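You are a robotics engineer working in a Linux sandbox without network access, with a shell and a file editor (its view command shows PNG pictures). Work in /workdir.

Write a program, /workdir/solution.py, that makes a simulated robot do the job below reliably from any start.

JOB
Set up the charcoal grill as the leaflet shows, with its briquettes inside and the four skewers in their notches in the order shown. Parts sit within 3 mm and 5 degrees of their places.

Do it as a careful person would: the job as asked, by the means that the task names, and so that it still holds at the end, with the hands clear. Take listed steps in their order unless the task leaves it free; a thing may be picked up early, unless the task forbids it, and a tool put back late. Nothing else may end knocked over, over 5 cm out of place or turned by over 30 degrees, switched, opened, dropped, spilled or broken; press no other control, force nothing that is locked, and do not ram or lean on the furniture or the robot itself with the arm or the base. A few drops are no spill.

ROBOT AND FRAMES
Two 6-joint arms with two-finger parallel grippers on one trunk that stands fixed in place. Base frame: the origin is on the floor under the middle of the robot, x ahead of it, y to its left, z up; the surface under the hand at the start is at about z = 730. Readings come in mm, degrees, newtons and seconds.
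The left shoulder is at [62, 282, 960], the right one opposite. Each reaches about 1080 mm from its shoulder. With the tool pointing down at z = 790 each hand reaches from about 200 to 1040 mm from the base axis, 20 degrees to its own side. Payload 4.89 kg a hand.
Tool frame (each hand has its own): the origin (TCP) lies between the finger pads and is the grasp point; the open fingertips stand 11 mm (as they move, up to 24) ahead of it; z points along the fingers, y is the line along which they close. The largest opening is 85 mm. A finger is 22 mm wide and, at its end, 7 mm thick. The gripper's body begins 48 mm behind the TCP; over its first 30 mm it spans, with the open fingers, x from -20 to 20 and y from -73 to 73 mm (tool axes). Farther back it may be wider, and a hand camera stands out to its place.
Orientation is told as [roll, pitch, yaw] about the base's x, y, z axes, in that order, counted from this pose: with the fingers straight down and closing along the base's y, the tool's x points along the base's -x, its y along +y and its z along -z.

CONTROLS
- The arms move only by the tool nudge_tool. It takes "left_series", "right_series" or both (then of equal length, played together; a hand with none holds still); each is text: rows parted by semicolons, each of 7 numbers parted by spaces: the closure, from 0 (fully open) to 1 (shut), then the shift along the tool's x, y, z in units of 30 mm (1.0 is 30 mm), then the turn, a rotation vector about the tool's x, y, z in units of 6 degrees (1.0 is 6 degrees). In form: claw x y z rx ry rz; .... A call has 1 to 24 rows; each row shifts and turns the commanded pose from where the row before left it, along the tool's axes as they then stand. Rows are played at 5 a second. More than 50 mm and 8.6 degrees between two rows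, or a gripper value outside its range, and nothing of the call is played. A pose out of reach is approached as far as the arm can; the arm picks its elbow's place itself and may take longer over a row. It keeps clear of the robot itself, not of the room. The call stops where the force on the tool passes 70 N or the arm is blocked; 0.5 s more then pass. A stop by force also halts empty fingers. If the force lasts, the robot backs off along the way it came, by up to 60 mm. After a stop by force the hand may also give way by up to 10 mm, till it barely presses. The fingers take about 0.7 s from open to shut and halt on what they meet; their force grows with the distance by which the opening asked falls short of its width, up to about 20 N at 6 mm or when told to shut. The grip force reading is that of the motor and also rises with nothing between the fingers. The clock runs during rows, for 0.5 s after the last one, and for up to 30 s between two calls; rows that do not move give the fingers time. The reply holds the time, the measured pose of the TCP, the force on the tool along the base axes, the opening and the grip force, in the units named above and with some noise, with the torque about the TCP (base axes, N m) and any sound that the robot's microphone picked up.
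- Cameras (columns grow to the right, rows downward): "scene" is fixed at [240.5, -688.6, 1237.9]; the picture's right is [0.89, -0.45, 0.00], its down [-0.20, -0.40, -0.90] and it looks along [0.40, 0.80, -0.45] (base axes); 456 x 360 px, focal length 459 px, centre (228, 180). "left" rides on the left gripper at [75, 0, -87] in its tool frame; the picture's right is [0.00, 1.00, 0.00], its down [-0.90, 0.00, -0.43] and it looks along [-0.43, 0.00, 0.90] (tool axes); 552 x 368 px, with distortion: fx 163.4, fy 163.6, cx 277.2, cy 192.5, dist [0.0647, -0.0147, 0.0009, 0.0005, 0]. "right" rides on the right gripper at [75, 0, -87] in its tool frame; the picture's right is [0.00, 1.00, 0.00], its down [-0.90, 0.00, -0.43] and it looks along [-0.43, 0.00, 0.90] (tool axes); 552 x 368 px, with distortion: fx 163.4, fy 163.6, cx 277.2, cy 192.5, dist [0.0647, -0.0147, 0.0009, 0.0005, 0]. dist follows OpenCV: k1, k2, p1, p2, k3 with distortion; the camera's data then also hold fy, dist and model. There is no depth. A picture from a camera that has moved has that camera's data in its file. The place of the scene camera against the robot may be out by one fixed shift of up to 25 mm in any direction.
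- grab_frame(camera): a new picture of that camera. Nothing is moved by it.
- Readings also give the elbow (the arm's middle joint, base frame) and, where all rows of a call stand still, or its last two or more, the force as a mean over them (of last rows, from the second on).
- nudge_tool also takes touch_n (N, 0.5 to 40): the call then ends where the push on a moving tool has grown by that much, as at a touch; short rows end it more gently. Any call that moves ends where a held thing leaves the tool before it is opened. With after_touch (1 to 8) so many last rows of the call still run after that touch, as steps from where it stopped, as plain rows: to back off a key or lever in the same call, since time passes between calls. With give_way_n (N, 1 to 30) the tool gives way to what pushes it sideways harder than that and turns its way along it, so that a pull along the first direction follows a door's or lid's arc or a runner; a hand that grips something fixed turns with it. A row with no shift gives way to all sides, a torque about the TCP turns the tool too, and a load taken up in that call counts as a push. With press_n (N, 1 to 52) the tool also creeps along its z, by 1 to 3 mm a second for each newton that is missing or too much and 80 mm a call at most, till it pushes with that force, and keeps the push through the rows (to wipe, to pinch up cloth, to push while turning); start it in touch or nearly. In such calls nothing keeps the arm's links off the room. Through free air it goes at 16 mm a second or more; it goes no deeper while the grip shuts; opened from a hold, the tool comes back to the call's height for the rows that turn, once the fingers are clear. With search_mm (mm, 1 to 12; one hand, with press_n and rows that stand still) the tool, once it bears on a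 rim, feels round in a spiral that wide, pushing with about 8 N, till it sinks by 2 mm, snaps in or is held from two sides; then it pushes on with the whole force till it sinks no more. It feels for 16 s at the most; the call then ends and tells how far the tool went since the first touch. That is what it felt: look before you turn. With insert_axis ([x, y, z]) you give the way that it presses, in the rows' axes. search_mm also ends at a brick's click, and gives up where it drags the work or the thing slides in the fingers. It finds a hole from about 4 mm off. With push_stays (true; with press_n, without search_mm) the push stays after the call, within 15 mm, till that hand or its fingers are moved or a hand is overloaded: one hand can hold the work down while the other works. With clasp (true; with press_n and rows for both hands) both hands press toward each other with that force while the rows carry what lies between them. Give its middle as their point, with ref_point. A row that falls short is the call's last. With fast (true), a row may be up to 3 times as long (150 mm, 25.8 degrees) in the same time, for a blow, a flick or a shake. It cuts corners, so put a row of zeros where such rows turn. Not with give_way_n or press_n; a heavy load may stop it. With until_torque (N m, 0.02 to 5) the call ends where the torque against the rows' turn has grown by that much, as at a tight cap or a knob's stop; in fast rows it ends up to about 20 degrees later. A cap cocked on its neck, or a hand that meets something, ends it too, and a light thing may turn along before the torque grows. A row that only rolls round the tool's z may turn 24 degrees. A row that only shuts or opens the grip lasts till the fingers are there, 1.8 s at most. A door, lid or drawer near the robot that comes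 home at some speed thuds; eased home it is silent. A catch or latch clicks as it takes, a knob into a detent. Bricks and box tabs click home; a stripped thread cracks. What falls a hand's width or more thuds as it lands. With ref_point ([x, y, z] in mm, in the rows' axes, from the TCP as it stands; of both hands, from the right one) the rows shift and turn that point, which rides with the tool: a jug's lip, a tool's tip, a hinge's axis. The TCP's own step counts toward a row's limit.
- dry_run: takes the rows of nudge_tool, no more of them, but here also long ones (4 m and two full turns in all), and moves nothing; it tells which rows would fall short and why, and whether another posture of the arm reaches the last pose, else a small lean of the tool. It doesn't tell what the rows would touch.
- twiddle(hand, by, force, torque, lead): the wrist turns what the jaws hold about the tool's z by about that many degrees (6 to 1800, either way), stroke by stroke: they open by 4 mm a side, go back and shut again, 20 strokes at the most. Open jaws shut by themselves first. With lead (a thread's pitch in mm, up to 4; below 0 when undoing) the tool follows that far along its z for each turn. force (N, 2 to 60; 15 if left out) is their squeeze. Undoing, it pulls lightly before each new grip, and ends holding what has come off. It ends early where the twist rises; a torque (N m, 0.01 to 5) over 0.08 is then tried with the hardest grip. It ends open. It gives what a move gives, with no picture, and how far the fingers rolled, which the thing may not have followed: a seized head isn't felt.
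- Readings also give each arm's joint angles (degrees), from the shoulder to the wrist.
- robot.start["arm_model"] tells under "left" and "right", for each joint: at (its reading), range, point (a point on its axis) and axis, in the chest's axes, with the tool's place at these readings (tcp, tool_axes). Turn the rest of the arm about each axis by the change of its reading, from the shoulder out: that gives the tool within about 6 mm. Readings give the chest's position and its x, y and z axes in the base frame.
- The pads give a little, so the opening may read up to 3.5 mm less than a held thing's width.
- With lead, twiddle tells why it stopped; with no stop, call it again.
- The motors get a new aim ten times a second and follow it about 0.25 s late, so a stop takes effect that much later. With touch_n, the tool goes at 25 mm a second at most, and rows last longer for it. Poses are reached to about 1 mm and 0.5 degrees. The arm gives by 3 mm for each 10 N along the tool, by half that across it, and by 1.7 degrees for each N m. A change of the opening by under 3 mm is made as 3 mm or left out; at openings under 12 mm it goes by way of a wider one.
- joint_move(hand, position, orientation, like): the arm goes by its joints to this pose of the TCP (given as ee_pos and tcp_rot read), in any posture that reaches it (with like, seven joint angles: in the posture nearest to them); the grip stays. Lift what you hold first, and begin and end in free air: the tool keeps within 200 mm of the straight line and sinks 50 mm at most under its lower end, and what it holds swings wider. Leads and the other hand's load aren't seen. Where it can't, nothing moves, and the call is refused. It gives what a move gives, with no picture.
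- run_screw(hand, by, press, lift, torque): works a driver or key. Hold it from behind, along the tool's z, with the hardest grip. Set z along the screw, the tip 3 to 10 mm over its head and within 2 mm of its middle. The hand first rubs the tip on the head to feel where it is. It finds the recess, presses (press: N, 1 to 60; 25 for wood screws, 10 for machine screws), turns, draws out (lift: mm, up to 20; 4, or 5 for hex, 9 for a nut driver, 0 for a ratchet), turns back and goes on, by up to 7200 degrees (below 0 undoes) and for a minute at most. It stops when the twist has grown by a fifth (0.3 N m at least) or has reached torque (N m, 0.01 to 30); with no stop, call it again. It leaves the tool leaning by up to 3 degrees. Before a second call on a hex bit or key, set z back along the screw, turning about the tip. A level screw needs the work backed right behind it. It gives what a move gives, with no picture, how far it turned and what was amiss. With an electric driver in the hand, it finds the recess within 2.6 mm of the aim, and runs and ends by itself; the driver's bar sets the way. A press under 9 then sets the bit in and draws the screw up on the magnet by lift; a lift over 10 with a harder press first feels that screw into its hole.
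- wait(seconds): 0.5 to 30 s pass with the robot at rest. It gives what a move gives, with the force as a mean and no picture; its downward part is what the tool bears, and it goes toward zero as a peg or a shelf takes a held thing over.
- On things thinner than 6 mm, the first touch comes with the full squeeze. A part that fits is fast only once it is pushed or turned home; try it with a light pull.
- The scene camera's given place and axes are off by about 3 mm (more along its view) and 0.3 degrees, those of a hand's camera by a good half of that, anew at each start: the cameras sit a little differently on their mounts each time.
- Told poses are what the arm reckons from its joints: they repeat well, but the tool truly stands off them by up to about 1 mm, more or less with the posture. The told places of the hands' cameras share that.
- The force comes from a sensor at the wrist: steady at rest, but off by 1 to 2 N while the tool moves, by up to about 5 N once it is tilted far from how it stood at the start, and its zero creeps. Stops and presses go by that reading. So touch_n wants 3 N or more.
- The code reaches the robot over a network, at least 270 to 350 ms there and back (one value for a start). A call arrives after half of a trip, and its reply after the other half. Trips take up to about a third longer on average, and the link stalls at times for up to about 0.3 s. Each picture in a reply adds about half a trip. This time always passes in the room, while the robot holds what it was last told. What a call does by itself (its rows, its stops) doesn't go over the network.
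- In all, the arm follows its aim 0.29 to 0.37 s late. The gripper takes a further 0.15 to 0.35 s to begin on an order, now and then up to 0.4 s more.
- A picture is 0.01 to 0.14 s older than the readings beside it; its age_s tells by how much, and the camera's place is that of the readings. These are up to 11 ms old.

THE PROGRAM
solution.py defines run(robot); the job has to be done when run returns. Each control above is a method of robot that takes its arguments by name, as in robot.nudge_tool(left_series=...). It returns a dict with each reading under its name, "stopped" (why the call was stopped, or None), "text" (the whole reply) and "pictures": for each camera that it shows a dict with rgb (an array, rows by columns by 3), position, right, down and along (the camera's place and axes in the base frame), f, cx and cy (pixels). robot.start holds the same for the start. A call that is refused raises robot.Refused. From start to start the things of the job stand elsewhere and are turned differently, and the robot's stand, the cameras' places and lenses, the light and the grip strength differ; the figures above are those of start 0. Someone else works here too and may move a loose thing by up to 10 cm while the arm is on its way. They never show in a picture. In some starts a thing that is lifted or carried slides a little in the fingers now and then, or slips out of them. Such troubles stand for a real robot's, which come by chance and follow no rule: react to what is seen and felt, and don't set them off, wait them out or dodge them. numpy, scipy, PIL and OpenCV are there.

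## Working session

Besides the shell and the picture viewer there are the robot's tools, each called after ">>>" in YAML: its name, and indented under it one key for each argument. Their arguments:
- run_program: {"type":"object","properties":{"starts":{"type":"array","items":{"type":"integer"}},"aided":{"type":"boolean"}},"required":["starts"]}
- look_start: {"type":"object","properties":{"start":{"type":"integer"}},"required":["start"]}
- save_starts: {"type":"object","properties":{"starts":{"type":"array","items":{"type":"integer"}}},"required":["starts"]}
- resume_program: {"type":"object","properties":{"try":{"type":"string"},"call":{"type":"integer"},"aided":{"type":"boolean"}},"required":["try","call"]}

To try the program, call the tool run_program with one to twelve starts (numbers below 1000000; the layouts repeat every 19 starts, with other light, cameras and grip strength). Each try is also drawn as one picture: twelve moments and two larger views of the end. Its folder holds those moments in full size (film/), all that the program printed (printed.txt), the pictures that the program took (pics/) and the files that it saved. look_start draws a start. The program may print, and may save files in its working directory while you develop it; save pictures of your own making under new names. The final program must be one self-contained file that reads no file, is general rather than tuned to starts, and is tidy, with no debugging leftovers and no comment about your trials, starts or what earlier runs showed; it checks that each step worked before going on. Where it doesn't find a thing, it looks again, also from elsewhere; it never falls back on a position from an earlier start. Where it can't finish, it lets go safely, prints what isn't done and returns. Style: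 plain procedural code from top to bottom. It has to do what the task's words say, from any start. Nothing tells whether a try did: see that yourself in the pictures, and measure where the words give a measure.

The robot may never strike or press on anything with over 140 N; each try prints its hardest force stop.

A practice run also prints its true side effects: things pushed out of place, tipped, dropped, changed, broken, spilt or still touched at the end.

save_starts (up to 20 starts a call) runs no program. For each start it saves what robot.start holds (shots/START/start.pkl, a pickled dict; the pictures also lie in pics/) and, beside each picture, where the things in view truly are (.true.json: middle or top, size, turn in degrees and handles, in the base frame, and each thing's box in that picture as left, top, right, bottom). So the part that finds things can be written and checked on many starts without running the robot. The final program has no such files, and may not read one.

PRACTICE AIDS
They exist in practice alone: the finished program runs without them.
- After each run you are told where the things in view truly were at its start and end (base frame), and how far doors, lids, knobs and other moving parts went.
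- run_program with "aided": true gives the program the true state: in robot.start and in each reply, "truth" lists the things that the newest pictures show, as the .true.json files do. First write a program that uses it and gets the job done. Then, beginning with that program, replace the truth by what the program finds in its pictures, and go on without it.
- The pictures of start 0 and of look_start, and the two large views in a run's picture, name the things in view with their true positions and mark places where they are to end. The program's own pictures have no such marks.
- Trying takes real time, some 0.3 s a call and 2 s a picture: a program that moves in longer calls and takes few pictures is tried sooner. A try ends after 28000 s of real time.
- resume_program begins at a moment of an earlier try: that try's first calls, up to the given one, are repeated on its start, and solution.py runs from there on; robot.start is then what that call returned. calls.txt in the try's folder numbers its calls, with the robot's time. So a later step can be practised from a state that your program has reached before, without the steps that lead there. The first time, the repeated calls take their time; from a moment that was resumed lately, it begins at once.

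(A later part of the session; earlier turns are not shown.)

```bash
cd /workdir && sed -n 1,430p solution.py
```

```text
"""Sets up the charcoal grill as its leaflet shows.

Lengths are in mm and angles in degrees. Poses are 4 x 4 matrices. A hand's frame has its origin at the TCP, z pointing
from the fingertips to the wrist and y along the closing line. A part's frame lies in the middle of its underside.
"""
from functools import cache
from itertools import product

import cv2
import numpy as np
from scipy.spatial import ConvexHull
from scipy.spatial.transform import Rotation

TABLE = 730.0
TABLE_DEPTH, TABLE_WIDTH = 714.0, 968.0
SIDE = {'left': 1, 'right': -1}
FULL_OPENING = 85.0

state = {}


class Trouble(Exception):
    """Something that keeps the job from being finished."""


class Slipped(Exception):
    """The held part has left the fingers."""


# ---------------------------------------------------------------- poses and convex solids

def pose(x=0.0, y=0.0, z=0.0, yaw=0.0, pitch=0.0, roll=0.0):
    result = np.eye(4)
    result[:3, :3] = Rotation.from_euler('xyz', [roll, pitch, yaw], degrees=True).as_matrix()
    result[:3, 3] = x, y, z
    return result


def nudged(frame, change):
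    """The frame shifted by change[:3] and turned by the rotation vector change[3:], both in its own axes."""
    step = np.eye(4)
    step[:3, :3] = cv2.Rodrigues(np.radians(np.asarray(change[3:], float)))[0]
    step[:3, 3] = change[:3]
    return frame @ step


def change_between(first, second):
    step = inverse(first) @ second
    return np.r_[step[:3, 3], Rotation.from_matrix(step[:3, :3]).as_rotvec(degrees=True)]


def difference(first, second):
    """The largest shift or turn between two poses."""
    return np.abs(change_between(first, second)).max()


def inverse(frame):
    return np.linalg.inv(frame)


def carried(frame, points):
    return np.asarray(points, float) @ frame[:3, :3].T + frame[:3, 3]


def raised(frame, height):
    return pose(z=height) @ frame


def yaw_of(frame):
    return np.degrees(np.arctan2(frame[1, 0], frame[0, 0]))


def tilt_of(frame):
    return np.degrees(np.arccos(np.clip(frame[2, 2], -1, 1)))


def unit(vectors):
    return vectors / np.maximum(np.linalg.norm(vectors, axis=-1, keepdims=True), 1e-9)


def solid(corners, shade=0):
    """The convex hull of the corners, with its face planes and its edges as (corner, corner, face, face).

    The shade is 1 if it always shows brighter than what lies round it, and -1 if darker.
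    """
    corners = np.asarray(corners, float)
    hull = ConvexHull(corners)
    same = (hull.equations[:, :3] @ hull.equations[:, :3].T > 0.99999).argmax(1)
    kept, face = np.unique(same, return_inverse=True)
    edges = [(*np.delete(hull.simplices[i], j), face[i], face[n])
             for i, adjoining in enumerate(hull.neighbors) for j, n in enumerate(adjoining)
             if n > i and face[n] != face[i]]
    return {'corners': corners, 'planes': hull.equations[kept], 'edges': np.array(edges), 'shade': shade}


def slab(x0, x1, y0, y1, z):
    return [[x, y, z] for x in (x0, x1) for y in (y0, y1)]


def ring(x, y, radius, z, sides=12):
    return [[x + radius * np.cos(a), y + radius * np.sin(a), z] for a in np.arange(sides) * 2 * np.pi / sides]


def box(x0, x1, y0, y1, z0, z1):
    return solid(slab(x0, x1, y0, y1, z0) + slab(x0, x1, y0, y1, z1))


def mirrored(solids, x=False, y=False):
    signs = [[a, b, 1] for a in ((1, -1) if x else (1,)) for b in ((1, -1) if y else (1,))]
    return [solid(each['corners'] * sign, each['shade']) for each in solids for sign in signs]


def placed(frame, solids):
    back = inverse(frame)
    return [dict(each, corners=carried(frame, each['corners']), planes=each['planes'] @ back) for each in solids]


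def first_hit(solids, origin, directions):
    """How far each ray, given by a unit vector, goes before it enters one of the solids."""
    nearest = np.full(len(directions), np.inf)
    for each in solids:
        planes, towards = each['planes'], unit(each['corners'] - origin)
        middle = unit(towards.sum(0))
        cone = (towards @ middle).min()
        near = np.flatnonzero(directions @ middle >= (cone if cone > 0 else -1))
        slope = directions[near] @ planes[:, :3].T
        reach = -(planes[:, :3] @ origin + planes[:, 3]) / np.where(slope == 0, 1e-12, slope)
        enter = np.where(slope < 0, reach, -np.inf).max(1)
        leave = np.where(slope >= 0, reach, np.inf).min(1)
        nearest[near] = np.minimum(nearest[near], np.where((enter < leave) & (enter > 0), enter, np.inf))
    return nearest


def clearance(balls, solids):
    """The least gap between the balls, given as rows of (x, y, z, radius), and the solids."""
    gaps = [((balls[:, :3] @ each['planes'][:, :3].T + each['planes'][:, 3]).max(1) - balls[:, 3]).min()
            for each in solids]
    return min(gaps, default=np.inf)


# ---------------------------------------------------------------- the things on the table

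def kind(solids, colour, spread, alike=((0, 0),), lying=((0, 0),), turns=(0, 180), rolls=(0,)):
    """A model. Its colour is (brightness, red over green, green over blue), as logarithms against the table's.

    alike: the (pitch, roll) that leave its looks unchanged; lying: those in which it can lie, the best first;
    turns: the yaws in which it may sit in its place; rolls: those that don't matter, though they change its looks.
    """
    corners = np.vstack([each['corners'] for each in solids])
    middle = (corners.min(0) + corners.max(0)) / 2
    attitudes = [pose(0, 0, 0, 0, *angles) @ pose(*-middle) for angles in lying]
    flips = [pose(*middle, 0, *angles) @ pose(*-middle) for angles in alike]
    return {'solids': solids, 'corners': corners, 'hull': solid(corners), 'middle': middle, 'colour': np.array(colour),
            'spread': np.array(spread), 'holes': [each for each in solids if each['shade'] < 0],
            'turns': [pose(yaw=turn) for turn in turns], 'rolls': [pose(roll=roll) for roll in rolls],
            'flips': flips, 'symmetries': flips + [pose(*middle, 180) @ pose(*-middle) @ flip for flip in flips],
            'rests': [raised(each, TABLE - carried(each, corners)[:, 2].min()) for each in attitudes]}


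def base_solids():
    def cheek(x0, x1, y0, y1, top):
        return solid(slab(x0, x1, y0, y1, 20) + slab(x0, x1, y0, y1, 87.5) + slab(*top, 90.3))

    post = [box(92.8, 108.66, 42.64, 58.53, 20, 90.3),
            solid(ring(100.1, 50, 4, 90.3) + ring(100.1, 50, 4, 102.1) + ring(100.1, 50, 2.83, 103.2)),
            cheek(85.2, 92.8, 55.67, 58.53, (85.2, 92.8, 57.15, 58.53)),
            cheek(85.2, 92.8, 41.65, 44.5, (85.2, 92.8, 41.65, 43.03)),
            cheek(105.8, 108.66, 35.2, 42.64, (107.28, 108.66, 35.2, 42.64)),
            cheek(91.64, 94.5, 35.2, 42.64, (91.64, 93.02, 35.2, 42.64))]
    return ([box(-118, 118, -68, 68, 14, 20)] + mirrored(post, x=True, y=True)
            + mirrored([box(-70, 70, 39.3, 41.3, 20, 24.6)], y=True)
            + mirrored([box(81.5, 83.5, -28, 28, 20, 24.6)], x=True)
            + mirrored([solid(ring(100, 51, 10, 0, 8) + ring(100, 51, 10, 14, 8))], x=True, y=True))


def pan_solids():
    rim = [(-1.1, 16.9), (-0.6, 17.9), (0.6, 17.9), (1.1, 16.9), (0, 15.8)]
    return ([solid(slab(-75.5, 75.5, -33.5, 33.5, 1.9) + slab(-75, 75, -33, 33, 0), 1)]
            + mirrored([solid([[x, 37 + y, z] for x in (-75, 75) for y, z in rim], 1)], y=True)
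            + mirrored([solid([[79 + x, y, z] for y in (-33, 33) for x, z in rim], 1)], x=True))


def grate_solids():
    return (mirrored([box(-79.3, 79.3, 30.7, 37.1, 6.5, 14.9)], y=True)
            + [box(x - 1.35, x + 1.35, -30.7, 30.7, 6.5, 19.9) for x in np.arange(-2.5, 3) * 31.3]
            + [box(-78, 78, y - 1.75, y + 1.75, 6.5, 10.2) for y in (-18, 0, 18)]
            + mirrored([box(67.5, 72.5, 28, 33, 0, 6.5)], x=True, y=True))


def briquette_solids():
    return [solid([[x, y, 11.7 + z] for x, z, _ in ring(0, 0, 13.5, 0, 6) for y in (-28, 28)])]


def rail_solids():
    teeth = [(x - 18.9, x + 18.9, x - 14.1, x + 14.1) for x in (-44, 0, 44)]
    teeth += [(69.2, 85.8, 74, 81.1), (-85.8, -69.2, -81.1, -74)]
    return ([box(-93.1, 93.1, -6.9, 6.9, 0, 5.8)]
            + mirrored([solid(ring(100, 0, 9.8, 0, 16) + ring(100, 0, 9.8, 5.8, 16))], x=True)
            + mirrored([solid(ring(100, 0, 5, 5.7) + ring(100, 0, 5, 5.85), -1)], x=True)
            + [solid(slab(a, b, -1.9, 1.9, 5.8) + slab(c, d, -1.9, 1.9, 18)) for a, b, c, d in teeth])


def skewer_solids(pieces, pitch, along, across, high, roll=0):
    """A stick along x, its point towards +x, with its food as it hangs. The frame lies on the stick's axis."""
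    stick = solid([[x, y, z] for y, z, _ in ring(0, 0, 2, 0, 10) for x in (-85, 78)] + [[85, 0, 0]])
    ball = np.array([[np.sin(a), y, z] for a in np.radians(np.arange(-78, 79, 26))
                     for y, z, _ in ring(0, 0, np.cos(a), 0, 14)])
    piece = carried(pose(roll=roll), ball * [along, across, high])
    return [stick] + [solid(piece + [(i - (pieces - 1) / 2) * pitch, 0, 0]) for i in range(pieces)]


def rack_solids():
    ribs = [box(-110, 110, 6, 34, 8, 17.5), box(-110, 110, 46, 58, 8, 17.5)]
    return [box(-110, 110, -58, 58, 0, 8)] + mirrored(ribs, y=True)


def tray_solids():
    teeth = [(x - 31, x + 31, x - 21, x + 21) for x in (-62, 0, 62)] + [(93, 111, 103, 111), (-111, -93, -111, -103)]
    comb = [solid(slab(a, b, 56, 64, 25) + slab(c, d, 56, 64, 37)) for a, b, c, d in teeth]
    return [box(-111, 111, -64, 64, 0, 6)] + mirrored([box(-111, 111, 56, 64, 6, 25), *comb], y=True)


DARK, METAL = ((-1.05, 0.01, -0.02), (0.6, 0.1, 0.1)), ((0, 0, -0.02), (9, 0.08, 0.08))
CLAY, PAPER = ((-0.7, 0.52, 0.32), (0.9, 0.1, 0.13)), ((0.35, 0.02, 0.05), (0.3, 0.08, 0.08))
WALL = {'alike': [(0, 0), (0, 180)], 'lying': [(0, 0), (90, 0), (0, 90)]}
SKEWER = {'alike': [(0, roll) for roll in range(0, 360, 2)], 'turns': (0,)}
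OBLONG = dict(SKEWER, rolls=range(0, 180, 30))
KINDS = {
    'base': kind(base_solids(), *DARK),
    'pan': kind(pan_solids(), *METAL, lying=[(0, 0), (0, 180)]),
    'grate': kind(grate_solids(), *DARK, lying=[(0, 0), (0, 180)]),
    'briquette': kind(briquette_solids(), (-1.2, 0.01, 0), (0.55, 0.1, 0.1),
                      alike=[(pitch, 0) for pitch in range(0, 360, 60)], lying=[(0, 0), (0, 90)]),
    'short wall': kind([box(-41.5, 41.5, -5, 5, 0, 70)], *CLAY, **WALL),
    'long wall': kind([box(-91.5, 91.5, -5, 5, 0, 70)], *CLAY, **WALL),
    'rail': kind(rail_solids(), *METAL, lying=[(0, 0), (0, 123), (0, 90)]),
    'tomato': kind(skewer_solids(3, 25.7, 12.9, 14.6, 14.6), (-0.5, 0.95, 0.47), (0.7, 0.28, 0.3), **SKEWER),
    'shallot': kind(skewer_solids(3, 26, 12.8, 12.6, 12.4), (-0.3, 0.5, -0.18), (0.7, 0.15, 0.18), **SKEWER),
    'garlic': kind(skewer_solids(5, 15, 7.2, 12.5, 7.2, 55), (0.2, 0.1, 0.14), (0.55, 0.06, 0.09), **OBLONG),
    'pepper': kind(skewer_solids(6, 12.4, 5.8, 16.8, 5.8, 23), (-0.5, -0.35, 0.8), (0.7, 0.2, 0.3), **OBLONG),
    'rack': kind(rack_solids(), (-0.8, 0.28, 0.3), (0.8, 0.1, 0.14)),
    'tray': kind(tray_solids(), (-0.4, 0.2, 0.4), (0.7, 0.07, 0.16)),
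    'leaflet foot': kind([solid(slab(0, 20, -210, 210, 1) + slab(20, 21, -210, 210, 35))], *PAPER),
    'leaflet': kind([solid(slab(0, 200, -210, 210, 0) + slab(147, 155, -210, 210, 267))], *PAPER),
}
WALL_SLOTS = [('short wall', pose(-60, -40, 8)), ('short wall', pose(60, -40, 8)),
              ('long wall', pose(0, 0, 8)), ('long wall', pose(0, 40, 8))]
KINDS['full rack'] = kind(rack_solids() + [placed(slot, KINDS[name]['solids'])[0] for name, slot in WALL_SLOTS],
                          (-0.7, 0.42, 0.31), (0.9, 0.18, 0.13))
SKEWERS = ('tomato', 'shallot', 'garlic', 'pepper')
HOLDER = {'short wall': 'rack', 'long wall': 'rack', **{name: 'tray' for name in SKEWERS}}
HEIGHT_IN = {'rack': 8.0, 'tray': 28.0, None: 0.0}
COUNTS = {'leaflet foot': 1, 'base': 1, **{name: 1 for name in SKEWERS}, 'tray': 1, 'full rack': 1,
          'grate': 1, 'briquette': 5, 'pan': 1, 'rail': 2}


# ---------------------------------------------------------------- the gripper and its camera

CAMERA_MOUNT = pose(-75, 0, 87, pitch=-25.55) @ pose(yaw=90, roll=180)
# Edges of the left half of the fully open gripper, from which a camera's true mount is found.
GRIPPER_EDGES = np.array([
    [[-10.20, -44.49, -3.38], [-10.30, -44.44, 25.66]], [[11.85, -43.10, -3.11], [11.67, -43.02, 25.68]],
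    [[-10.35, -48.26, 26.27], [-10.31, -43.94, 25.95]], [[-18.88, -30.11, 48.71], [-18.90, -22.33, 57.79]],
    [[-11.31, -14.26, 49.45], [-11.30, -8.47, 49.47]], [[-11.32, -5.75, 49.99], [-11.32, -0.60, 51.39]],
    [[-12.82, -73.15, 37.64], [-13.10, -69.82, 62.60]]])


def finger_reach(opening):
    """How far the fingertips stand ahead of the TCP."""
    return np.sqrt(57.5 ** 2 - (max(opening, 11.4) / 2 - 5.7) ** 2) - 33


def gripper_solids(opening):
    """The fingers and the palm, a little oversize."""
    y, tip = opening / 2, -finger_reach(opening)
    finger = [solid(slab(-11.5, 11.5, y - 0.3, y + 8, tip - 0.5) + slab(-11.5, 11.5, y - 0.3, y + 13, tip + 38)),
              solid(slab(-14, 14, y + 1, y + 15, tip + 36) + slab(-14, 14, y + 1, y + 31, tip + 47)
                    + slab(-14, 14, y + 1, y + 32, tip + 58)),
              solid(slab(-19.5, 19.5, y + 1.5, y + 15, tip + 38.5) + slab(-19.5, 19.5, y + 1.5, y + 15, tip + 50)
                    + slab(-19.5, 19.5, 6, 21, 83)),
              solid(slab(-14, 14, y + 14, y + 32, tip + 52) + slab(-14, 14, 27, 70, 85))]
    palm = solid(slab(-11.5, 11.5, -18, 18, 48.7) + slab(-37, 37, -30, 30, 66) + slab(-38, 38, -38, 38, 95))
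    return mirrored(finger, y=True) + [palm]


def project(lens, points):
    """Pixels of points given in the camera's frame; points far outside the view land outside the picture."""
    depth = np.maximum(points[..., 2], 1e-3)
    x, y = points[..., 0] / depth, points[..., 1] / depth
    k1, k2, p1, p2, k3 = lens['dist']
    r2 = np.minimum(x * x + y * y, 4.3)
    scale = np.where(r2 < 4.3, 1 + r2 * (k1 + r2 * (k2 + r2 * k3)), 3)
    return np.stack([lens['cx'] + lens['f'] * (x * scale + 2 * p1 * x * y + p2 * (r2 + 2 * x * x)),
                     lens['cy'] + lens['fy'] * (y * scale + p1 * (r2 + 2 * y * y) + 2 * p2 * x * y)], -1)


def pixel_rays(lens, shape):
    """The ray of every second pixel, in the camera's frame."""
    rows, columns = np.mgrid[0:shape[0]:2, 0:shape[1]:2]
    matrix = np.array([[lens['f'], 0, lens['cx']], [0, lens['fy'], lens['cy']], [0, 0, 1]])
    pixels = np.stack([columns, rows], -1).reshape(-1, 1, 2).astype(float)
    flat = cv2.undistortPoints(pixels, matrix, np.array(lens['dist']))
    return unit(np.c_[flat[:, 0], np.ones(len(flat))]).reshape(*rows.shape, 3)


def make_view(hand, picture, where, opening):
    """A picture with all that is needed to compare models with it; where is the hand's pose."""
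    mount = state['mount'][hand]
    image = cv2.GaussianBlur(picture['rgb'].astype(np.float32), (0, 0), 0.6)
    lens = {key: picture[key] for key in ('f', 'fy', 'cx', 'cy', 'dist')}
    rays = pixel_rays(lens, image.shape)
    hidden = np.isfinite(first_hit(gripper_solids(opening), mount[:3, 3], rays.reshape(-1, 3) @ mount[:3, :3].T))
    free = cv2.resize(1 - hidden.reshape(rays.shape[:2]).astype(np.float32), image.shape[1::-1])
    free[:3] = free[-3:] = free[:, :3] = free[:, -3:] = 0
    red, green, blue = np.moveaxis(np.log(image + 6), 2, 0)
    tones = np.dstack([(red + green + blue) / 3, red - green, green - blue])
    seen = tones[free > 0.5]
    grey = seen[np.linalg.norm(seen[:, 1:] - state['white'].get(hand, np.median(seen[:, 1:], 0)), axis=1) < 0.1]
    table = np.r_[np.percentile(grey[:, 0], 65), np.median(grey[:, 1:], 0)]
    grain = np.median(np.linalg.norm(image[:200, 1:] - image[:200, :-1], axis=2)) / 1.73
    return {'where': where, 'mount': mount, 'camera': where @ mount, 'lens': lens, 'rays': rays, 'image': image,
            'free': free, 'tones': (tones - table).astype(np.float32), 'table': table, 'grain': grain}


def pixels_of(view, points):
    return project(view['lens'], carried(inverse(view['camera']), points))


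def sample(image, pixels):
    pixels = np.clip(pixels, -9, 9000).astype(np.float32)
    return cv2.remap(image, pixels[..., 0], pixels[..., 1], cv2.INTER_LINEAR)


def likeness(model, tones):
    return np.exp(-0.5 * np.minimum(((tones - model['colour']) / model['spread']) ** 4, 50).sum(-1))


# ---------------------------------------------------------------- fitting a model's edges to pictures

def visible_edges(solids, eye, spacing, blockers=()):
    """Points of the outlines and sharp edges seen from the eye, about spacing (radians) apart.

    With them come their directions, and on which side they are brighter where that is known.
    """
    starts, ends, shades = [np.zeros((0, 3))], [np.zeros((0, 3))], [np.zeros(0)]
    for each in solids:
        planes, (a, b, f, g) = each['planes'], each['edges'].T
        front = planes[:, :3] @ eye + planes[:, 3] > 0
        sharp = (planes[f, :3] * planes[g, :3]).sum(1) < 0.45
        shown = (front[f] != front[g]) | (front[f] & sharp)
        starts.append(each['corners'][a[shown]])
        ends.append(each['corners'][b[shown]])
        inner_side = np.sign(np.cross(ends[-1] - eye, starts[-1] - eye) @ (each['corners'].mean(0) - eye))
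        shades.append(each['shade'] * inner_side)
    starts, ends = np.vstack(starts), np.vstack(ends)
    shares = np.r_[0, np.cumsum(np.linalg.norm(unit(starts - eye) - unit(ends - eye), axis=1) / spacing + 1e-9)]
    edge, along = np.divmod(np.interp(np.arange(0.5, shares[-1]), shares, np.arange(len(shares))), 1)
    edge = edge.astype(int)
    points = starts[edge] + along[:, None] * (ends - starts)[edge]
    clear = first_hit([*solids, *blockers], eye, unit(points - eye)) > np.linalg.norm(points - eye, axis=1) - 0.4
    return points[clear], unit(ends - starts)[edge[clear]], np.concatenate(shades)[edge[clear]]


def edge_profiles(view, to_camera, points, directions, shades, offsets):
    """For edge points: how they shift across the edge with the model's pose, and the picture's contrast at offsets."""
    lens = view['lens']
    pixels = project(lens, carried(to_camera, points))
    along = unit(project(lens, carried(to_camera, points + 0.1 * directions)) - pixels)
    across = along[:, ::-1] * [1, -1]
    moved = [project(lens, carried(nudged(to_camera, 0.02 * step), points)) for step in np.eye(6)]
    shifts = np.stack([((each - pixels) * across).sum(1) / 0.02 for each in moved], 1)
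    lines = pixels[:, None] + offsets[None, :, None] * across[:, None]
    contrast = sum(sign * sample(view['image'], lines + side * along[:, None] + 0.6 * sign * across[:, None])
                   for side in (-1, 0, 1) for sign in (1, -1))
    expected = contrast.sum(2) * shades[:, None] >= 0
    return shifts, expected * np.linalg.norm(contrast, axis=2) / 6.24 / (1.5 + view['grain'])


def align(shifts, contrast, offsets, slack, centre, widely):
    """The change of pose that brings the edge points onto the strongest contrast, and the share that finds some."""
    rows, step = np.arange(len(shifts)), offsets[1] - offsets[0]
    strength = contrast ** 2 / (1 + contrast ** 2)
    inner = contrast[:, 1:-1]
    peak = (inner >= contrast[:, :-2]) & (inner > contrast[:, 2:]) & (inner > 0.7)
    bend = np.minimum(contrast[:, :-2] - 2 * inner + contrast[:, 2:], -1e-6)
    peak_at = offsets[1:-1] + step * np.clip(0.5 * (contrast[:, :-2] - contrast[:, 2:]) / bend, -0.5, 0.5)
    scaled = shifts * slack
    leverage = (scaled @ inverse(scaled.T @ scaled + 0.02 * len(rows) * np.eye(6)) * scaled).sum(1)
    importance = 0.4 / len(rows) + 0.6 * leverage / leverage.sum()
    change = np.zeros(6)
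    if widely:
        ridges = (peak * (0.7 * strength[:, 1:-1] + 0.3 * inner / (inner + 5))).astype(np.float32)
        random = np.random.default_rng(0)
        for share in (1.0, 0.35, 0.12):
            blur = max(0.7, np.median(np.abs(shifts) @ slack) * share / 6) / step
            reach = np.arange(-int(2 * blur), int(2 * blur) + 1)
            hills = np.max([np.roll(ridges, k, 1) * np.exp(-0.5 * (k / blur) ** 2) for k in reach], 0)
            trials = np.vstack([change, change + share * slack * random.uniform(-1, 1, (1200, 6))])
            columns = np.clip(np.rint((trials @ shifts.T - offsets[1]) / step).astype(int), 0, hills.shape[1] - 1)
            scores = hills[rows, columns] @ importance - 0.01 * (((trials - centre) / slack) ** 2).sum(1)
            change = trials[scores.argmax()]
    for blur in (1.2, 0.8, 0.6, 0.5, 0.5, 0.5):
        misses = peak_at - (shifts @ change)[:, None]
        merit = peak * strength[:, 1:-1] * np.sqrt(inner) / (1 + (misses / blur) ** 2)
        nearest = merit.argmax(1)
        miss = misses[rows, nearest]
        weight = (peak * strength[:, 1:-1])[rows, nearest] / (1 + (miss / blur) ** 2) ** 2
        weighted = shifts.T * weight * min(2.0, 600 / len(rows))
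        change = change + np.linalg.solve(weighted @ shifts + np.diag(slack ** -2.0),
                                          weighted @ miss + (centre - change) / slack ** 2)
    return change, importance @ (peak[rows, nearest] & (np.abs(miss) < 0.9))


def fit_edges(edges_seen, guess, views, slack):
    """Fits a pose, within about the slack (three shifts, three turns, in its own axes), to the views.

    edges_seen(frame, eye) gives what visible_edges does. Returns the pose and the share of edges found,
    which counts for less where few are in view.
    """
    frame, slack = guess, np.array(slack, float)
    for widely in (True, False):
        tracks = []
        for view in views:
            to_camera = inverse(view['camera']) @ frame
            points, directions, shades = edges_seen(frame, inverse(to_camera)[:3, 3])
            pixels = project(view['lens'], carried(to_camera, points))
            shown = sample(view['free'], pixels[None])[0] > 0.9 if len(points) else []
            if np.sum(shown) >= 8:
                tracks.append((view, to_camera, points[shown], directions[shown], shades[shown]))
        if not tracks:
```

```bash
cd /workdir && sed -n 431,850p solution.py
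```

```text
            return guess, 0.0
        probe = np.vstack([edge_profiles(*track, np.zeros(1))[0] for track in tracks])
        reach = min(45, np.percentile(np.linalg.norm(probe * slack, axis=1), 90)) + 3 if widely else 3
        offsets = np.arange(-reach, reach + 0.1, 0.4)
        shifts, contrast = map(np.vstack, zip(*[edge_profiles(*track, offsets) for track in tracks]))
        change, found = align(shifts, contrast, offsets, slack, change_between(frame, guess), widely)
        frame = nudged(frame, change)
    return frame, found * min(len(shifts) / 40, 1)


def fit(name, guess, views, slack, blockers=(), pivot=np.eye(4), fittings=()):
    """Fits a thing, with any further solids on it, to the views. The slack counts in the pivot, a frame on it."""
    def edges_seen(frame, eye):
        return visible_edges(solids, eye, 0.012 * np.sqrt(len(views)), placed(inverse(frame), blockers))

    results = []
    for roll in KINDS[name]['rolls']:
        solids = placed(inverse(pivot) @ roll, [*KINDS[name]['solids'], *fittings])
        results.append(fit_edges(edges_seen, guess @ pivot, views, slack))
    frame, found = max(results, key=lambda result: result[1])
    return frame @ inverse(pivot), found


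def colour_share(name, frame, views, blockers=()):
    """How much of what should show the thing in the views has its colour."""
    model, shares = KINDS[name], []
    for view in views:
        to_model = inverse(frame) @ view['camera']
        eye, rays = to_model[:3, 3], view['rays'] @ to_model[:3, :3].T
        widest = (unit(model['corners'] - eye) @ unit(-eye)).min()
        near = (rays @ unit(-eye) > widest) & (view['free'][::2, ::2] > 0.9)
        depth = first_hit(model['solids'], eye, rays[near])
        hit = np.isfinite(depth)
        shown = depth[hit] < first_hit(placed(inverse(frame), blockers), eye, rays[near][hit])
        shares.extend(likeness(model, view['tones'][::2, ::2][near][hit][shown]))
    return np.mean(shares) if len(shares) > 5 else 0.0


def mottling(frame, views, blockers):
    """On how much of a briquette's plain back the views show edges across it, as the bars of a bare grate do."""
    points = np.array([[x, y, 11.7 + z] for x, z, _ in ring(0, 0, 12, 0, 18) for y in range(-18, 19, 2)])
    solids, contrasts = [*KINDS['briquette']['solids'], *placed(inverse(frame), blockers)], []
    for view in views:
        to_camera = inverse(view['camera']) @ frame
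        eye = inverse(to_camera)[:3, 3]
        rays = unit(points - eye)
        shown = first_hit(solids, eye, rays) > np.linalg.norm(points - eye, axis=1) - 3
        shown &= sample(view['free'], pixels_of(view, carried(frame, [points])))[0] > 0.9
        across = unit(np.cross(rays, [0, 1, 0]))
        contrasts.extend(edge_profiles(view, to_camera, points, across, np.zeros(len(points)), np.zeros(1))[1][shown])
    return np.mean(np.greater(contrasts, 0.7)) if contrasts else 0.0


def calibrate_camera(views):
    """The camera's mount, from where the fully open fingers show in its pictures."""
    edges = np.vstack([GRIPPER_EDGES, GRIPPER_EDGES * [1, -1, 1]])
    edges = carried(inverse(CAMERA_MOUNT), edges)
    points = np.vstack([edges[:, 0] + share * (edges[:, 1] - edges[:, 0]) for share in np.arange(0.05, 1, 0.1)])
    directions = np.tile(unit(edges[:, 1] - edges[:, 0]), (10, 1))
    bare = [dict(view, camera=np.eye(4), free=np.ones_like(view['free']), grain=view['grain'] - 0.7) for view in views]
    offset, found = fit_edges(lambda frame, eye: (points, directions, np.zeros(len(points))), np.eye(4), bare,
                              [5, 5, 9, 0.2, 0.2, 0.2])
    return CAMERA_MOUNT @ inverse(offset), found


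# ---------------------------------------------------------------- searching the table

CELL = 2.0


def marks(model, tones):
    """Where a plan view shows the model's holes, darker than all round them, or if it has none, its colour."""
    if not model['holes']:
        return np.maximum(likeness(model, tones) - likeness(model, np.zeros(3)), 0)
    brightness = cv2.GaussianBlur(tones[..., 0], (0, 0), 0.6)
    around = np.min([np.roll(brightness, np.rint(step[:2]).astype(int), (0, 1)) for step in ring(0, 0, 3.6, 0, 8)], 0)
    return cv2.dilate(np.clip((around - brightness) / 0.15, 0, 1), np.ones((3, 3)))


def plan_view(views, bounds, height, model, known=()):
    """The views laid onto a level plane: per cell the edge direction (doubled, two layers) and the model's marks."""
    x0, x1, y0, y1 = bounds
    y, x = np.mgrid[y0:y1:CELL, x0:x1:CELL]
    points = np.dstack([x, y, np.full_like(x, height)])
    layers, weights = np.zeros((*x.shape, 3), np.float32), np.full(x.shape, 2e-3, np.float32)
    for view in views:
        seen = carried(inverse(view['camera']), points)
        pixels = project(view['lens'], seen)
        steepness = (view['camera'][2, 3] - height) / np.linalg.norm(seen, axis=2)
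        depths = first_hit(placed(inverse(view['camera']), known), np.zeros(3), view['rays'].reshape(-1, 3))
        bare = sample(np.float32(np.isinf(depths)).reshape(view['rays'].shape[:2]), pixels / 2)
        weight = cv2.erode(np.float32(sample(view['free'], pixels) * bare > 0.9), np.ones((5, 5))) * steepness ** 6
        tones = sample(view['tones'], pixels)
        smooth = cv2.GaussianBlur(tones * np.float32([1, 0.5, 0.5]), (0, 0), 0.5)
        dy, dx = np.gradient(smooth, axis=(0, 1))
        power = (dx * dx + dy * dy).sum(2) + 0.05 ** 2
        edges = np.dstack([(dx * dx - dy * dy).sum(2) / power, 2 * (dx * dy).sum(2) / power])
        layers += weight[..., None] * np.dstack([edges, marks(model, tones)])
        weights += weight
    return layers / weights[..., None]


def footprint(solids, origin, shape):
    cells = np.zeros(shape, np.uint8)
    for each in solids:
        cv2.fillConvexPoly(cells, cv2.convexHull(np.rint((each['corners'][:, :2] - origin) / CELL).astype(np.int32)), 1)
    return cells


def stencil(solids, marked):
    """What plan_view shows of the solids, as weights for its three layers, and the height at which it shows best."""
    points, directions, _ = visible_edges(solids, np.array([0, 0, 1e4]), 1e-4)
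    level = np.percentile(points[:, 2], 40)
    near = np.abs(points[:, 2] - level) < 8
    half = int(np.linalg.norm(points[:, :2], axis=1).max() / CELL) + 8
    doubled = -(directions[near, 0] + 1j * directions[near, 1]) ** 2
    edges = np.zeros((2 * half + 1, 2 * half + 1, 2), np.float32)
    columns, rows = (np.rint(points[near, :2] / CELL).astype(int) + half).T
    edges[rows, columns] = np.c_[doubled.real, doubled.imag]
    edges = cv2.GaussianBlur(edges, (0, 0), 0.8)
    inside = footprint(marked, (-half * CELL, -half * CELL), edges.shape[:2])
    around = cv2.dilate(inside, np.ones((11, 11))) - cv2.dilate(inside, np.ones((3, 3)))
    colour = inside / inside.sum() - around / around.sum()
    return np.dstack([edges / np.linalg.norm(edges, axis=2).sum(), colour]).astype(np.float32), level


def likely_places(name, rest, views, bounds, taken, count):
    """The best matches of a thing within the bounds; rest gives its height and how it lies, before it is turned."""
    model = KINDS[name]
    weights, level = stencil(placed(rest, model['solids']), placed(rest, model['holes'] or model['solids']))
    margin = weights.shape[0] // 2
    wider = np.array(bounds) + CELL * margin * np.array([-1, 1, -1, 1])
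    layers = plan_view(views, wider, level, model, taken)
    front, back, right, left = state['table']
    layers[footprint([box(front + 8, back, right + 14, left - 14, 0, 1)], wider[::2], layers.shape[:2]) == 0] = 0
    layers = cv2.split(layers)
    yaws = np.arange(-90, 90, 3)
    scores = []
    for yaw in yaws:
        turn = cv2.getRotationMatrix2D((margin, margin), -float(yaw), 1)
        a, b, colour = cv2.split(cv2.warpAffine(weights, turn, weights.shape[:2]))
        cos, sin = np.float32([np.cos(np.radians(2 * yaw)), np.sin(np.radians(2 * yaw))])
        turned = (a * cos - b * sin, a * sin + b * cos, colour)
        scores.append(sum(cv2.matchTemplate(layer, part, cv2.TM_CCORR) for layer, part in zip(layers, turned)))
    best, best_yaw = np.max(scores, 0), yaws[np.argmax(scores, 0)]
    rows, columns = np.nonzero(best == cv2.dilate(best, np.ones((11, 11))))
    order = np.argsort(-best[rows, columns])[:count]
    return [(pose(bounds[0] + CELL * c, bounds[2] + CELL * r, 0, best_yaw[r, c]) @ rest, best[r, c])
            for r, c in zip(rows[order], columns[order])]


def nearest_views(views, frame):
    """The four views that show a place best."""
    def remoteness(view):
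        shown = sample(view['free'], pixels_of(view, carried(frame, [[[0, 0, 10]]])))[0, 0]
        return np.linalg.norm(view['camera'][:3, 3] - frame[:3, 3]) + 200 * (1 - shown)

    return sorted(views, key=remoteness)[:4]


def solids_of(things):
    return [each for thing in things for each in placed(thing['pose'], KINDS[thing['name']]['solids'])]


def hulls_of(things):
    return [placed(thing['pose'], [KINDS[thing['name']]['hull']])[0] for thing in things]


def middle_of(name, frame):
    return carried(frame, KINDS[name]['middle'])


def top_of(thing):
    return carried(thing['pose'], KINDS[thing['name']]['corners'])[:, 2].max()


def most_alike(name, frame, before):
    """Of the poses in which a thing looks the same, the one that is most upright and most like the one before."""
    return max((frame @ each for each in KINDS[name]['symmetries']),
               key=lambda each: 4 * each[2, 2] + np.trace(before[:3, :3].T @ each[:3, :3]))


def neighbours(things, frame, distance=260):
    return [thing for thing in things if np.linalg.norm(thing['pose'][:2, 3] - frame[:2, 3]) < distance]


def judge(name, guess, views, others, slack=(6, 6, 1, 0.3, 0.3, 4)):
    """The fitted pose, with the shares of the thing's edges and of its colour that the views then show.

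    The slack counts in level axes through the thing's middle. Edges don't count where the colour is missing,
    nor where the grate shows through a briquette.
    """
    views, blockers = nearest_views(views, guess), solids_of(neighbours(others, guess))
    pivot = inverse(guess) @ pose(*middle_of(name, guess), yaw_of(guess))
    frame, edges = fit(name, guess, views, slack, blockers, pivot)
    if name in SKEWERS:
        slid = [frame @ pose(shift) for shift in range(-6, 7)]
        frame = max(slid, key=lambda each: colour_share(name, each, views, blockers))
        frame, edges = fit(name, frame, views, np.minimum(slack, 1), blockers, pivot)
    if name == 'briquette' and middle_of(name, frame)[2] > TABLE + 40:
        edges *= np.interp(mottling(frame, views, blockers), (0.18, 0.45), (1, 0))
    colour = colour_share(name, frame, views, blockers)
    return frame, edges * min(colour / 0.1, 1), colour


def usual_rest(name):
    return pose(z=TABLE + HEIGHT_IN[HOLDER.get(name)])


def find(name, views, bounds, others, rest=None):
    """The thing's pose within the bounds (x0, x1, y0, y1), apart from the other things; None if it doesn't show."""
    taken = hulls_of(thing for thing in others if HOLDER.get(name) != thing['name'])
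    best, best_merit = None, 0
    for guess, match in likely_places(name, usual_rest(name) if rest is None else rest, views, bounds, taken, 4):
        for turn in KINDS[name]['turns'] if name == 'full rack' else [np.eye(4)]:
            frame, edges, colour = judge(name, guess @ turn, views, others)
            if edges > 0.45 and colour > 0.35 and match + edges + colour > best_merit:
                best, best_merit = frame, match + edges + colour
    return best


# ---------------------------------------------------------------- searching for a part that has fallen

HUNT_REACH = 330


@cache
def outlines(name):
    """For viewing directions all round a part: 48 points a step along its edges, the 48 themselves, 24 on its faces."""
    model, random = KINDS[name], np.random.default_rng(0)
    heights, angles = np.linspace(-0.995, 0.995, 200), 2.39996 * np.arange(200)
    sides = np.c_[np.sqrt(1 - heights ** 2) * np.cos(angles), np.sqrt(1 - heights ** 2) * np.sin(angles), heights]
    solids, seen = placed(pose(*-model['middle']), model['solids']), []
    for eye in 280 * sides:
        points, directions, _ = visible_edges(solids, eye, 0.006)
        rays = unit(random.uniform(-1, 1, (1500, 3)) * np.ptp(model['corners'], axis=0) / 2 - eye)
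        depths = first_hit(solids, eye, rays)
        faces = (eye + rays * np.minimum(depths, 999)[:, None])[np.isfinite(depths)]
        kept = np.linspace(0, len(points) - 1, 48).astype(int)
        seen.append(np.vstack([points[kept] + directions[kept], points[kept], np.resize(faces, (24, 3))]))
    return np.float32(sides), np.float32(seen)


def skin_of(name, frame):
    """Points all over a part at a pose, as balls without size."""
    points = carried(frame @ pose(*KINDS[name]['middle']), outlines(name)[1][::9, 48:].reshape(-1, 3))
    return np.c_[points, np.zeros(len(points))]


def evidence(name, view, others):
    """What a view shows beyond the other things: the distance to an edge of each direction, colour, and depth."""
    eye, tones, shape = view['camera'][:3, 3], view['tones'][::2, ::2], view['free'].shape
    rays = view['rays'].reshape(-1, 3) @ view['camera'][:3, :3].T
    depth, explained = np.full(tones.shape[:2], 9999.0), np.full(tones.shape[:2], likeness(KINDS[name], np.zeros(3)))
    for thing in others:
        reach = first_hit(solids_of([thing]), eye, rays).reshape(depth.shape)
        explained = np.where(reach < depth, likeness(KINDS[thing['name']], tones), explained)
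        depth = np.minimum(depth, reach)
    colour = likeness(KINDS[name], tones) * (1.4 - 0.9 * explained) - 0.4
    dx, dy = (cv2.Sobel(view['image'], cv2.CV_32F, *order) * 4 / (1.5 + view['grain']) for order in ((1, 0), (0, 1)))
    edges = cv2.Canny(np.int16(dx), np.int16(dy), 20, 36, L2gradient=True) * (view['free'] > 0.99)
    across = np.arctan2(2 * (dx * dy).sum(2), (dx * dx - dy * dy).sum(2)) / 2
    known = pixels_of(view, visible_edges(solids_of(others), eye, 0.005)[0])
    bare = np.ones(shape, np.uint8)
    bare[tuple(np.clip(np.rint(known[:, ::-1]).astype(int), 0, np.subtract(shape, 1)).T)] = 0
    edges *= cv2.erode(bare, np.ones((3, 3)))
    distances = [cv2.distanceTransform(np.uint8((edges == 0) | (np.abs(np.cos(across - along)) > 0.3)), cv2.DIST_L2, 3)
                 for along in np.arange(12) * np.pi / 12]
    return {'view': view, 'distances': np.array(distances), 'colour': np.float32(colour),
            'depth': np.float32(depth * (view['free'][::2, ::2] > 0.9))}


def agreement(name, middles, turns, evidences, blur):
    """How well the part explains the evidence, for many places of its middle and turns (matrices) at once."""
    sides, seen = outlines(name)
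    total = np.zeros(len(middles))
    for each in evidences:
        camera, (rows, columns) = each['view']['camera'], each['view']['free'].shape
        side = (np.einsum('nji,nj->ni', turns, camera[:3, 3] - middles) @ sides.T).argmax(1)
        points = (seen[side] @ np.float32(turns.transpose(0, 2, 1) @ camera[:3, :3])
                  + np.float32(carried(inverse(camera), middles))[:, None])
        pixels = project(each['view']['lens'], points)
        along = pixels[:, :48] - pixels[:, 48:96]
        direction = np.rint(np.arctan2(along[..., 1], along[..., 0]) * 12 / np.pi).astype(int) % 12
        x, y = np.moveaxis(np.clip(pixels[:, 48:] + 0.5, 0, [columns - 1, rows - 1]).astype(int), 2, 0)
        shown = np.linalg.norm(points[:, 48:], axis=2) < each['depth'][y // 2, x // 2] + 5
        on_edge = np.exp(-0.5 * (each['distances'][direction, y[:, :48], x[:, :48]] / blur) ** 2)
        in_colour = each['colour'][y[:, 48:] // 2, x[:, 48:] // 2]
        total += ((on_edge - 0.15) * shown[:, :48]).mean(1) + 0.6 * (in_colour * shown[:, 48:]).mean(1)
    return total / len(evidences)


def height_map(things, centre):
    y, x = np.mgrid[-HUNT_REACH:HUNT_REACH:CELL, -HUNT_REACH:HUNT_REACH:CELL]
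    rays = unit(np.c_[x.ravel(), y.ravel(), np.full(x.size, -1e5)])
    depths = first_hit(solids_of(things), np.r_[centre, TABLE + 1e5], rays)
    return cv2.erode(np.float32(TABLE + np.maximum(1e5 - depths, 0)).reshape(x.shape), np.ones((3, 3)))


def hunt(name, views, centre, others):
    """Poses in which the part may lie or lean near the centre, the likeliest first: random ones, bettered in steps."""
    model, random = KINDS[name], np.random.default_rng(0)
    others = neighbours(others, pose(*centre), 400)
    evidences, heights = [evidence(name, view, others) for view in views], height_map(others, centre)
    skin = random.permutation(outlines(name)[1][:, 48:].reshape(-1, 3))[:120]

    def rate(middles, turns, blur):
        points = skin @ np.float32(turns.transpose(0, 2, 1))
        on_map = points[..., :2] + np.float32(middles[:, None, :2] - centre + HUNT_REACH)
        cells = np.clip(on_map / CELL + 0.5, 0, len(heights) - 1).astype(int)
        lowest = (heights[cells[..., 1], cells[..., 0]] - points[..., 2]).max(1)
        middles[:, 2] = np.maximum(middles[:, 2], lowest)
        return agreement(name, middles, turns, evidences, blur) - (middles[:, 2] - lowest) / 150

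    def turned(vectors):
        return Rotation.from_rotvec(vectors, degrees=True).as_matrix()

    count = 60000
    middles = np.c_[centre + random.normal(0, 65, (count, 2)), np.zeros(count)]
    turns = (turned(random.normal(0, random.choice([0, 8, 25], (count, 1)), (count, 3)))
             @ turned(random.uniform(0, [0, 0, 360], (count, 3)))
             @ random.choice([rest[:3, :3] for rest in model['rests']], count))
    scores = np.concatenate([rate(*batch, 6) for batch in zip(np.split(middles, 12), np.split(turns, 12))])
    girths = np.hypot(*[np.roll(np.ptp(skin, axis=0), k) for k in (1, 2)])
    for kept, blur, step, rounds in ((3000, 5, 7, 10), (1000, 3, 4, 25), (300, 2, 2, 40), (80, 1.2, 1, 60)):
        best = np.argsort(-scores)[:kept]
        middles, turns = middles[best], turns[best]
        scores = rate(middles, turns, blur)
        for _ in range(rounds):
            steps = random.normal(0, step, (kept, 6)) * (random.random((kept, 6)) < 0.5)
            new_middles, new_turns = middles + steps[:, :3], turns @ turned(steps[:, 3:] * 80 / girths)
            new_scores = rate(new_middles, new_turns, blur)
            better = new_scores > scores
            middles[better], turns[better], scores[better] = new_middles[better], new_turns[better], new_scores[better]
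    frames = np.tile(np.eye(4), (len(scores), 1, 1))
    frames[:, :3, :3], frames[:, :3, 3] = turns, middles
    return frames[np.argsort(-scores)] @ pose(*-model['middle'])

# ---------------------------------------------------------------- moving the arms

TRAVEL_HEIGHT = 128.0
# The units of a row of nudge_tool; the tool's x and z point the other way than those of a hand's frame.
ROW_UNITS = np.array([-30, 30, -30, -6, 6, -6])


def balls_along(start, end, radius, count):
    return np.c_[np.linspace(start, end, count), np.full(count, radius)]


@cache
def gripper_balls(opening):
    y, tip = opening / 2, -finger_reach(opening)
    finger = np.vstack([balls_along((x, y + 3.8, tip + 3.8), (x, y + 3.8, tip + 38), 4.0, 8)
                        for x in (-7.5, -2.5, 2.5, 7.5)]
                       + [balls_along((x, y + 7, tip + 18), (x, y + 8, tip + 38), 6.0, 4) for x in (-5, 5)]
                       + [balls_along((x, y + 8, tip + 44), (x, y + 25, tip + 52), 8.0, 4) for x in (-7, 7)]
                       + [balls_along((x, y + 8, tip + 46), (x, 14, 78), 9.0, 5) for x in (-11, 11)]
                       + [balls_along((0, y + 22, tip + 58), (0, 55, 78), 15.0, 3)])
    body = np.vstack([balls_along((0, 0, 90), (0, 0, 190), 42.0, 5),
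                      [[-75, 0, 90, 22], [-80, 0, 104, 32], [-50, 0, 110, 25], [42, 0, 110, 25]]])
    return np.vstack([finger, finger * [1, -1, 1, 1], body])


def hand_balls(frame, opening, load):
    """The hand at a pose, as balls. The load is given by its corners, in the hand's frame."""
    balls = np.vstack([gripper_balls(opening), np.c_[np.reshape(load, (-1, 3)), np.zeros(len(load))]])
    return np.c_[carried(frame, balls[:, :3]), balls[:, 3]]


def posture(hand, frame):
    """The arm with its elbow up: heading, roll of the last joint, distance from shoulder to wrist, links as balls."""
    side, up = SIDE[hand], frame[:3, 2]
    foot, wrist = np.array([60, 420 * side, 960]), frame[:3, 3] + 242 * up
    span = wrist - foot
    heading = np.arctan2(span[1], span[0]) + side * np.arcsin(min(134 / np.hypot(*span[:2]), 1))
    ahead, left = np.array([np.cos(heading), np.sin(heading), 0]), np.array([-np.sin(heading), np.cos(heading), 0])
    link = unit(np.cross(left, up))
    bend = wrist - 100 * link
    forward, upward = (bend - foot) @ ahead, bend[2] - foot[2]
    stretch = np.hypot(forward, upward)
    rise = np.arctan2(upward, forward) + np.arccos(min((425 ** 2 + stretch ** 2 - 392 ** 2) / (850 * stretch), 1))
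    elbow = foot + 425 * (np.cos(rise) * ahead + [0, 0, np.sin(rise)]) - 7 * side * left
    outer = bend + 127 * side * left
    links = np.vstack([balls_along(elbow, outer, 60.0, 7), balls_along(outer, bend, 58.0, 3),
                       balls_along(bend, wrist, 56.0, 3)])
    roll = np.arctan2(frame[:3, 0] @ np.cross(up, link), frame[:3, 0] @ link)
    return np.degrees(heading), np.degrees(roll), stretch, links


def parking(hand):
    return pose(345, min(state['table'][3] - 220, 480) if hand == 'left' else -400, 1080)


def room_solids(hand):
    """Table, side wall, back wall, the shelf on it, the counter to the right, the leaflet, and the other hand."""
    front, back, right, left = state['table']
    leaflets = [thing for thing in state['things'] if thing['name'] == 'leaflet']
    parked = placed(parking('right' if hand == 'left' else 'left'), [box(-100, 45, -70, 70, -25, 300)])
    return [box(front, back, right, left, 0, TABLE), box(-500, back, left, left + 200, 0, 2000),
            box(back, back + 200, -1000, left, 0, 2000), box(front + 500, back, right + 130, left, 1235, 1265),
            box(front - 100, back, -1000, right, 0, 900), *solids_of(leaflets), *parked]


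def freedom(hand, frame, opening, obstacles, load=()):
    """How much room the arm has at a pose, in mm at the fingers; negative if it can't be there."""
    _, roll, stretch, links = posture(hand, frame)
    limits = min((808 - stretch) / 4, (171 - abs(roll)) / 2)
    if limits < 0:
        return limits
    return min(limits, (clearance(links, obstacles) - 10) / 4, clearance(hand_balls(frame, opening, load), obstacles))


def travel_pose(frame, opening, load=()):
    """The pose, raised or lowered until the hand and its load pass over everything on the table."""
    balls, standing = hand_balls(frame, opening, load), others_than(state['held'] and state['held']['thing'])
    tops = [top_of(thing) + 18 for thing in standing if thing['name'] != 'leaflet']
    return raised(frame, max([TABLE + TRAVEL_HEIGHT, *tops]) - (balls[:, 2] - balls[:, 3]).min())


def drawn_back(frame, height):
```

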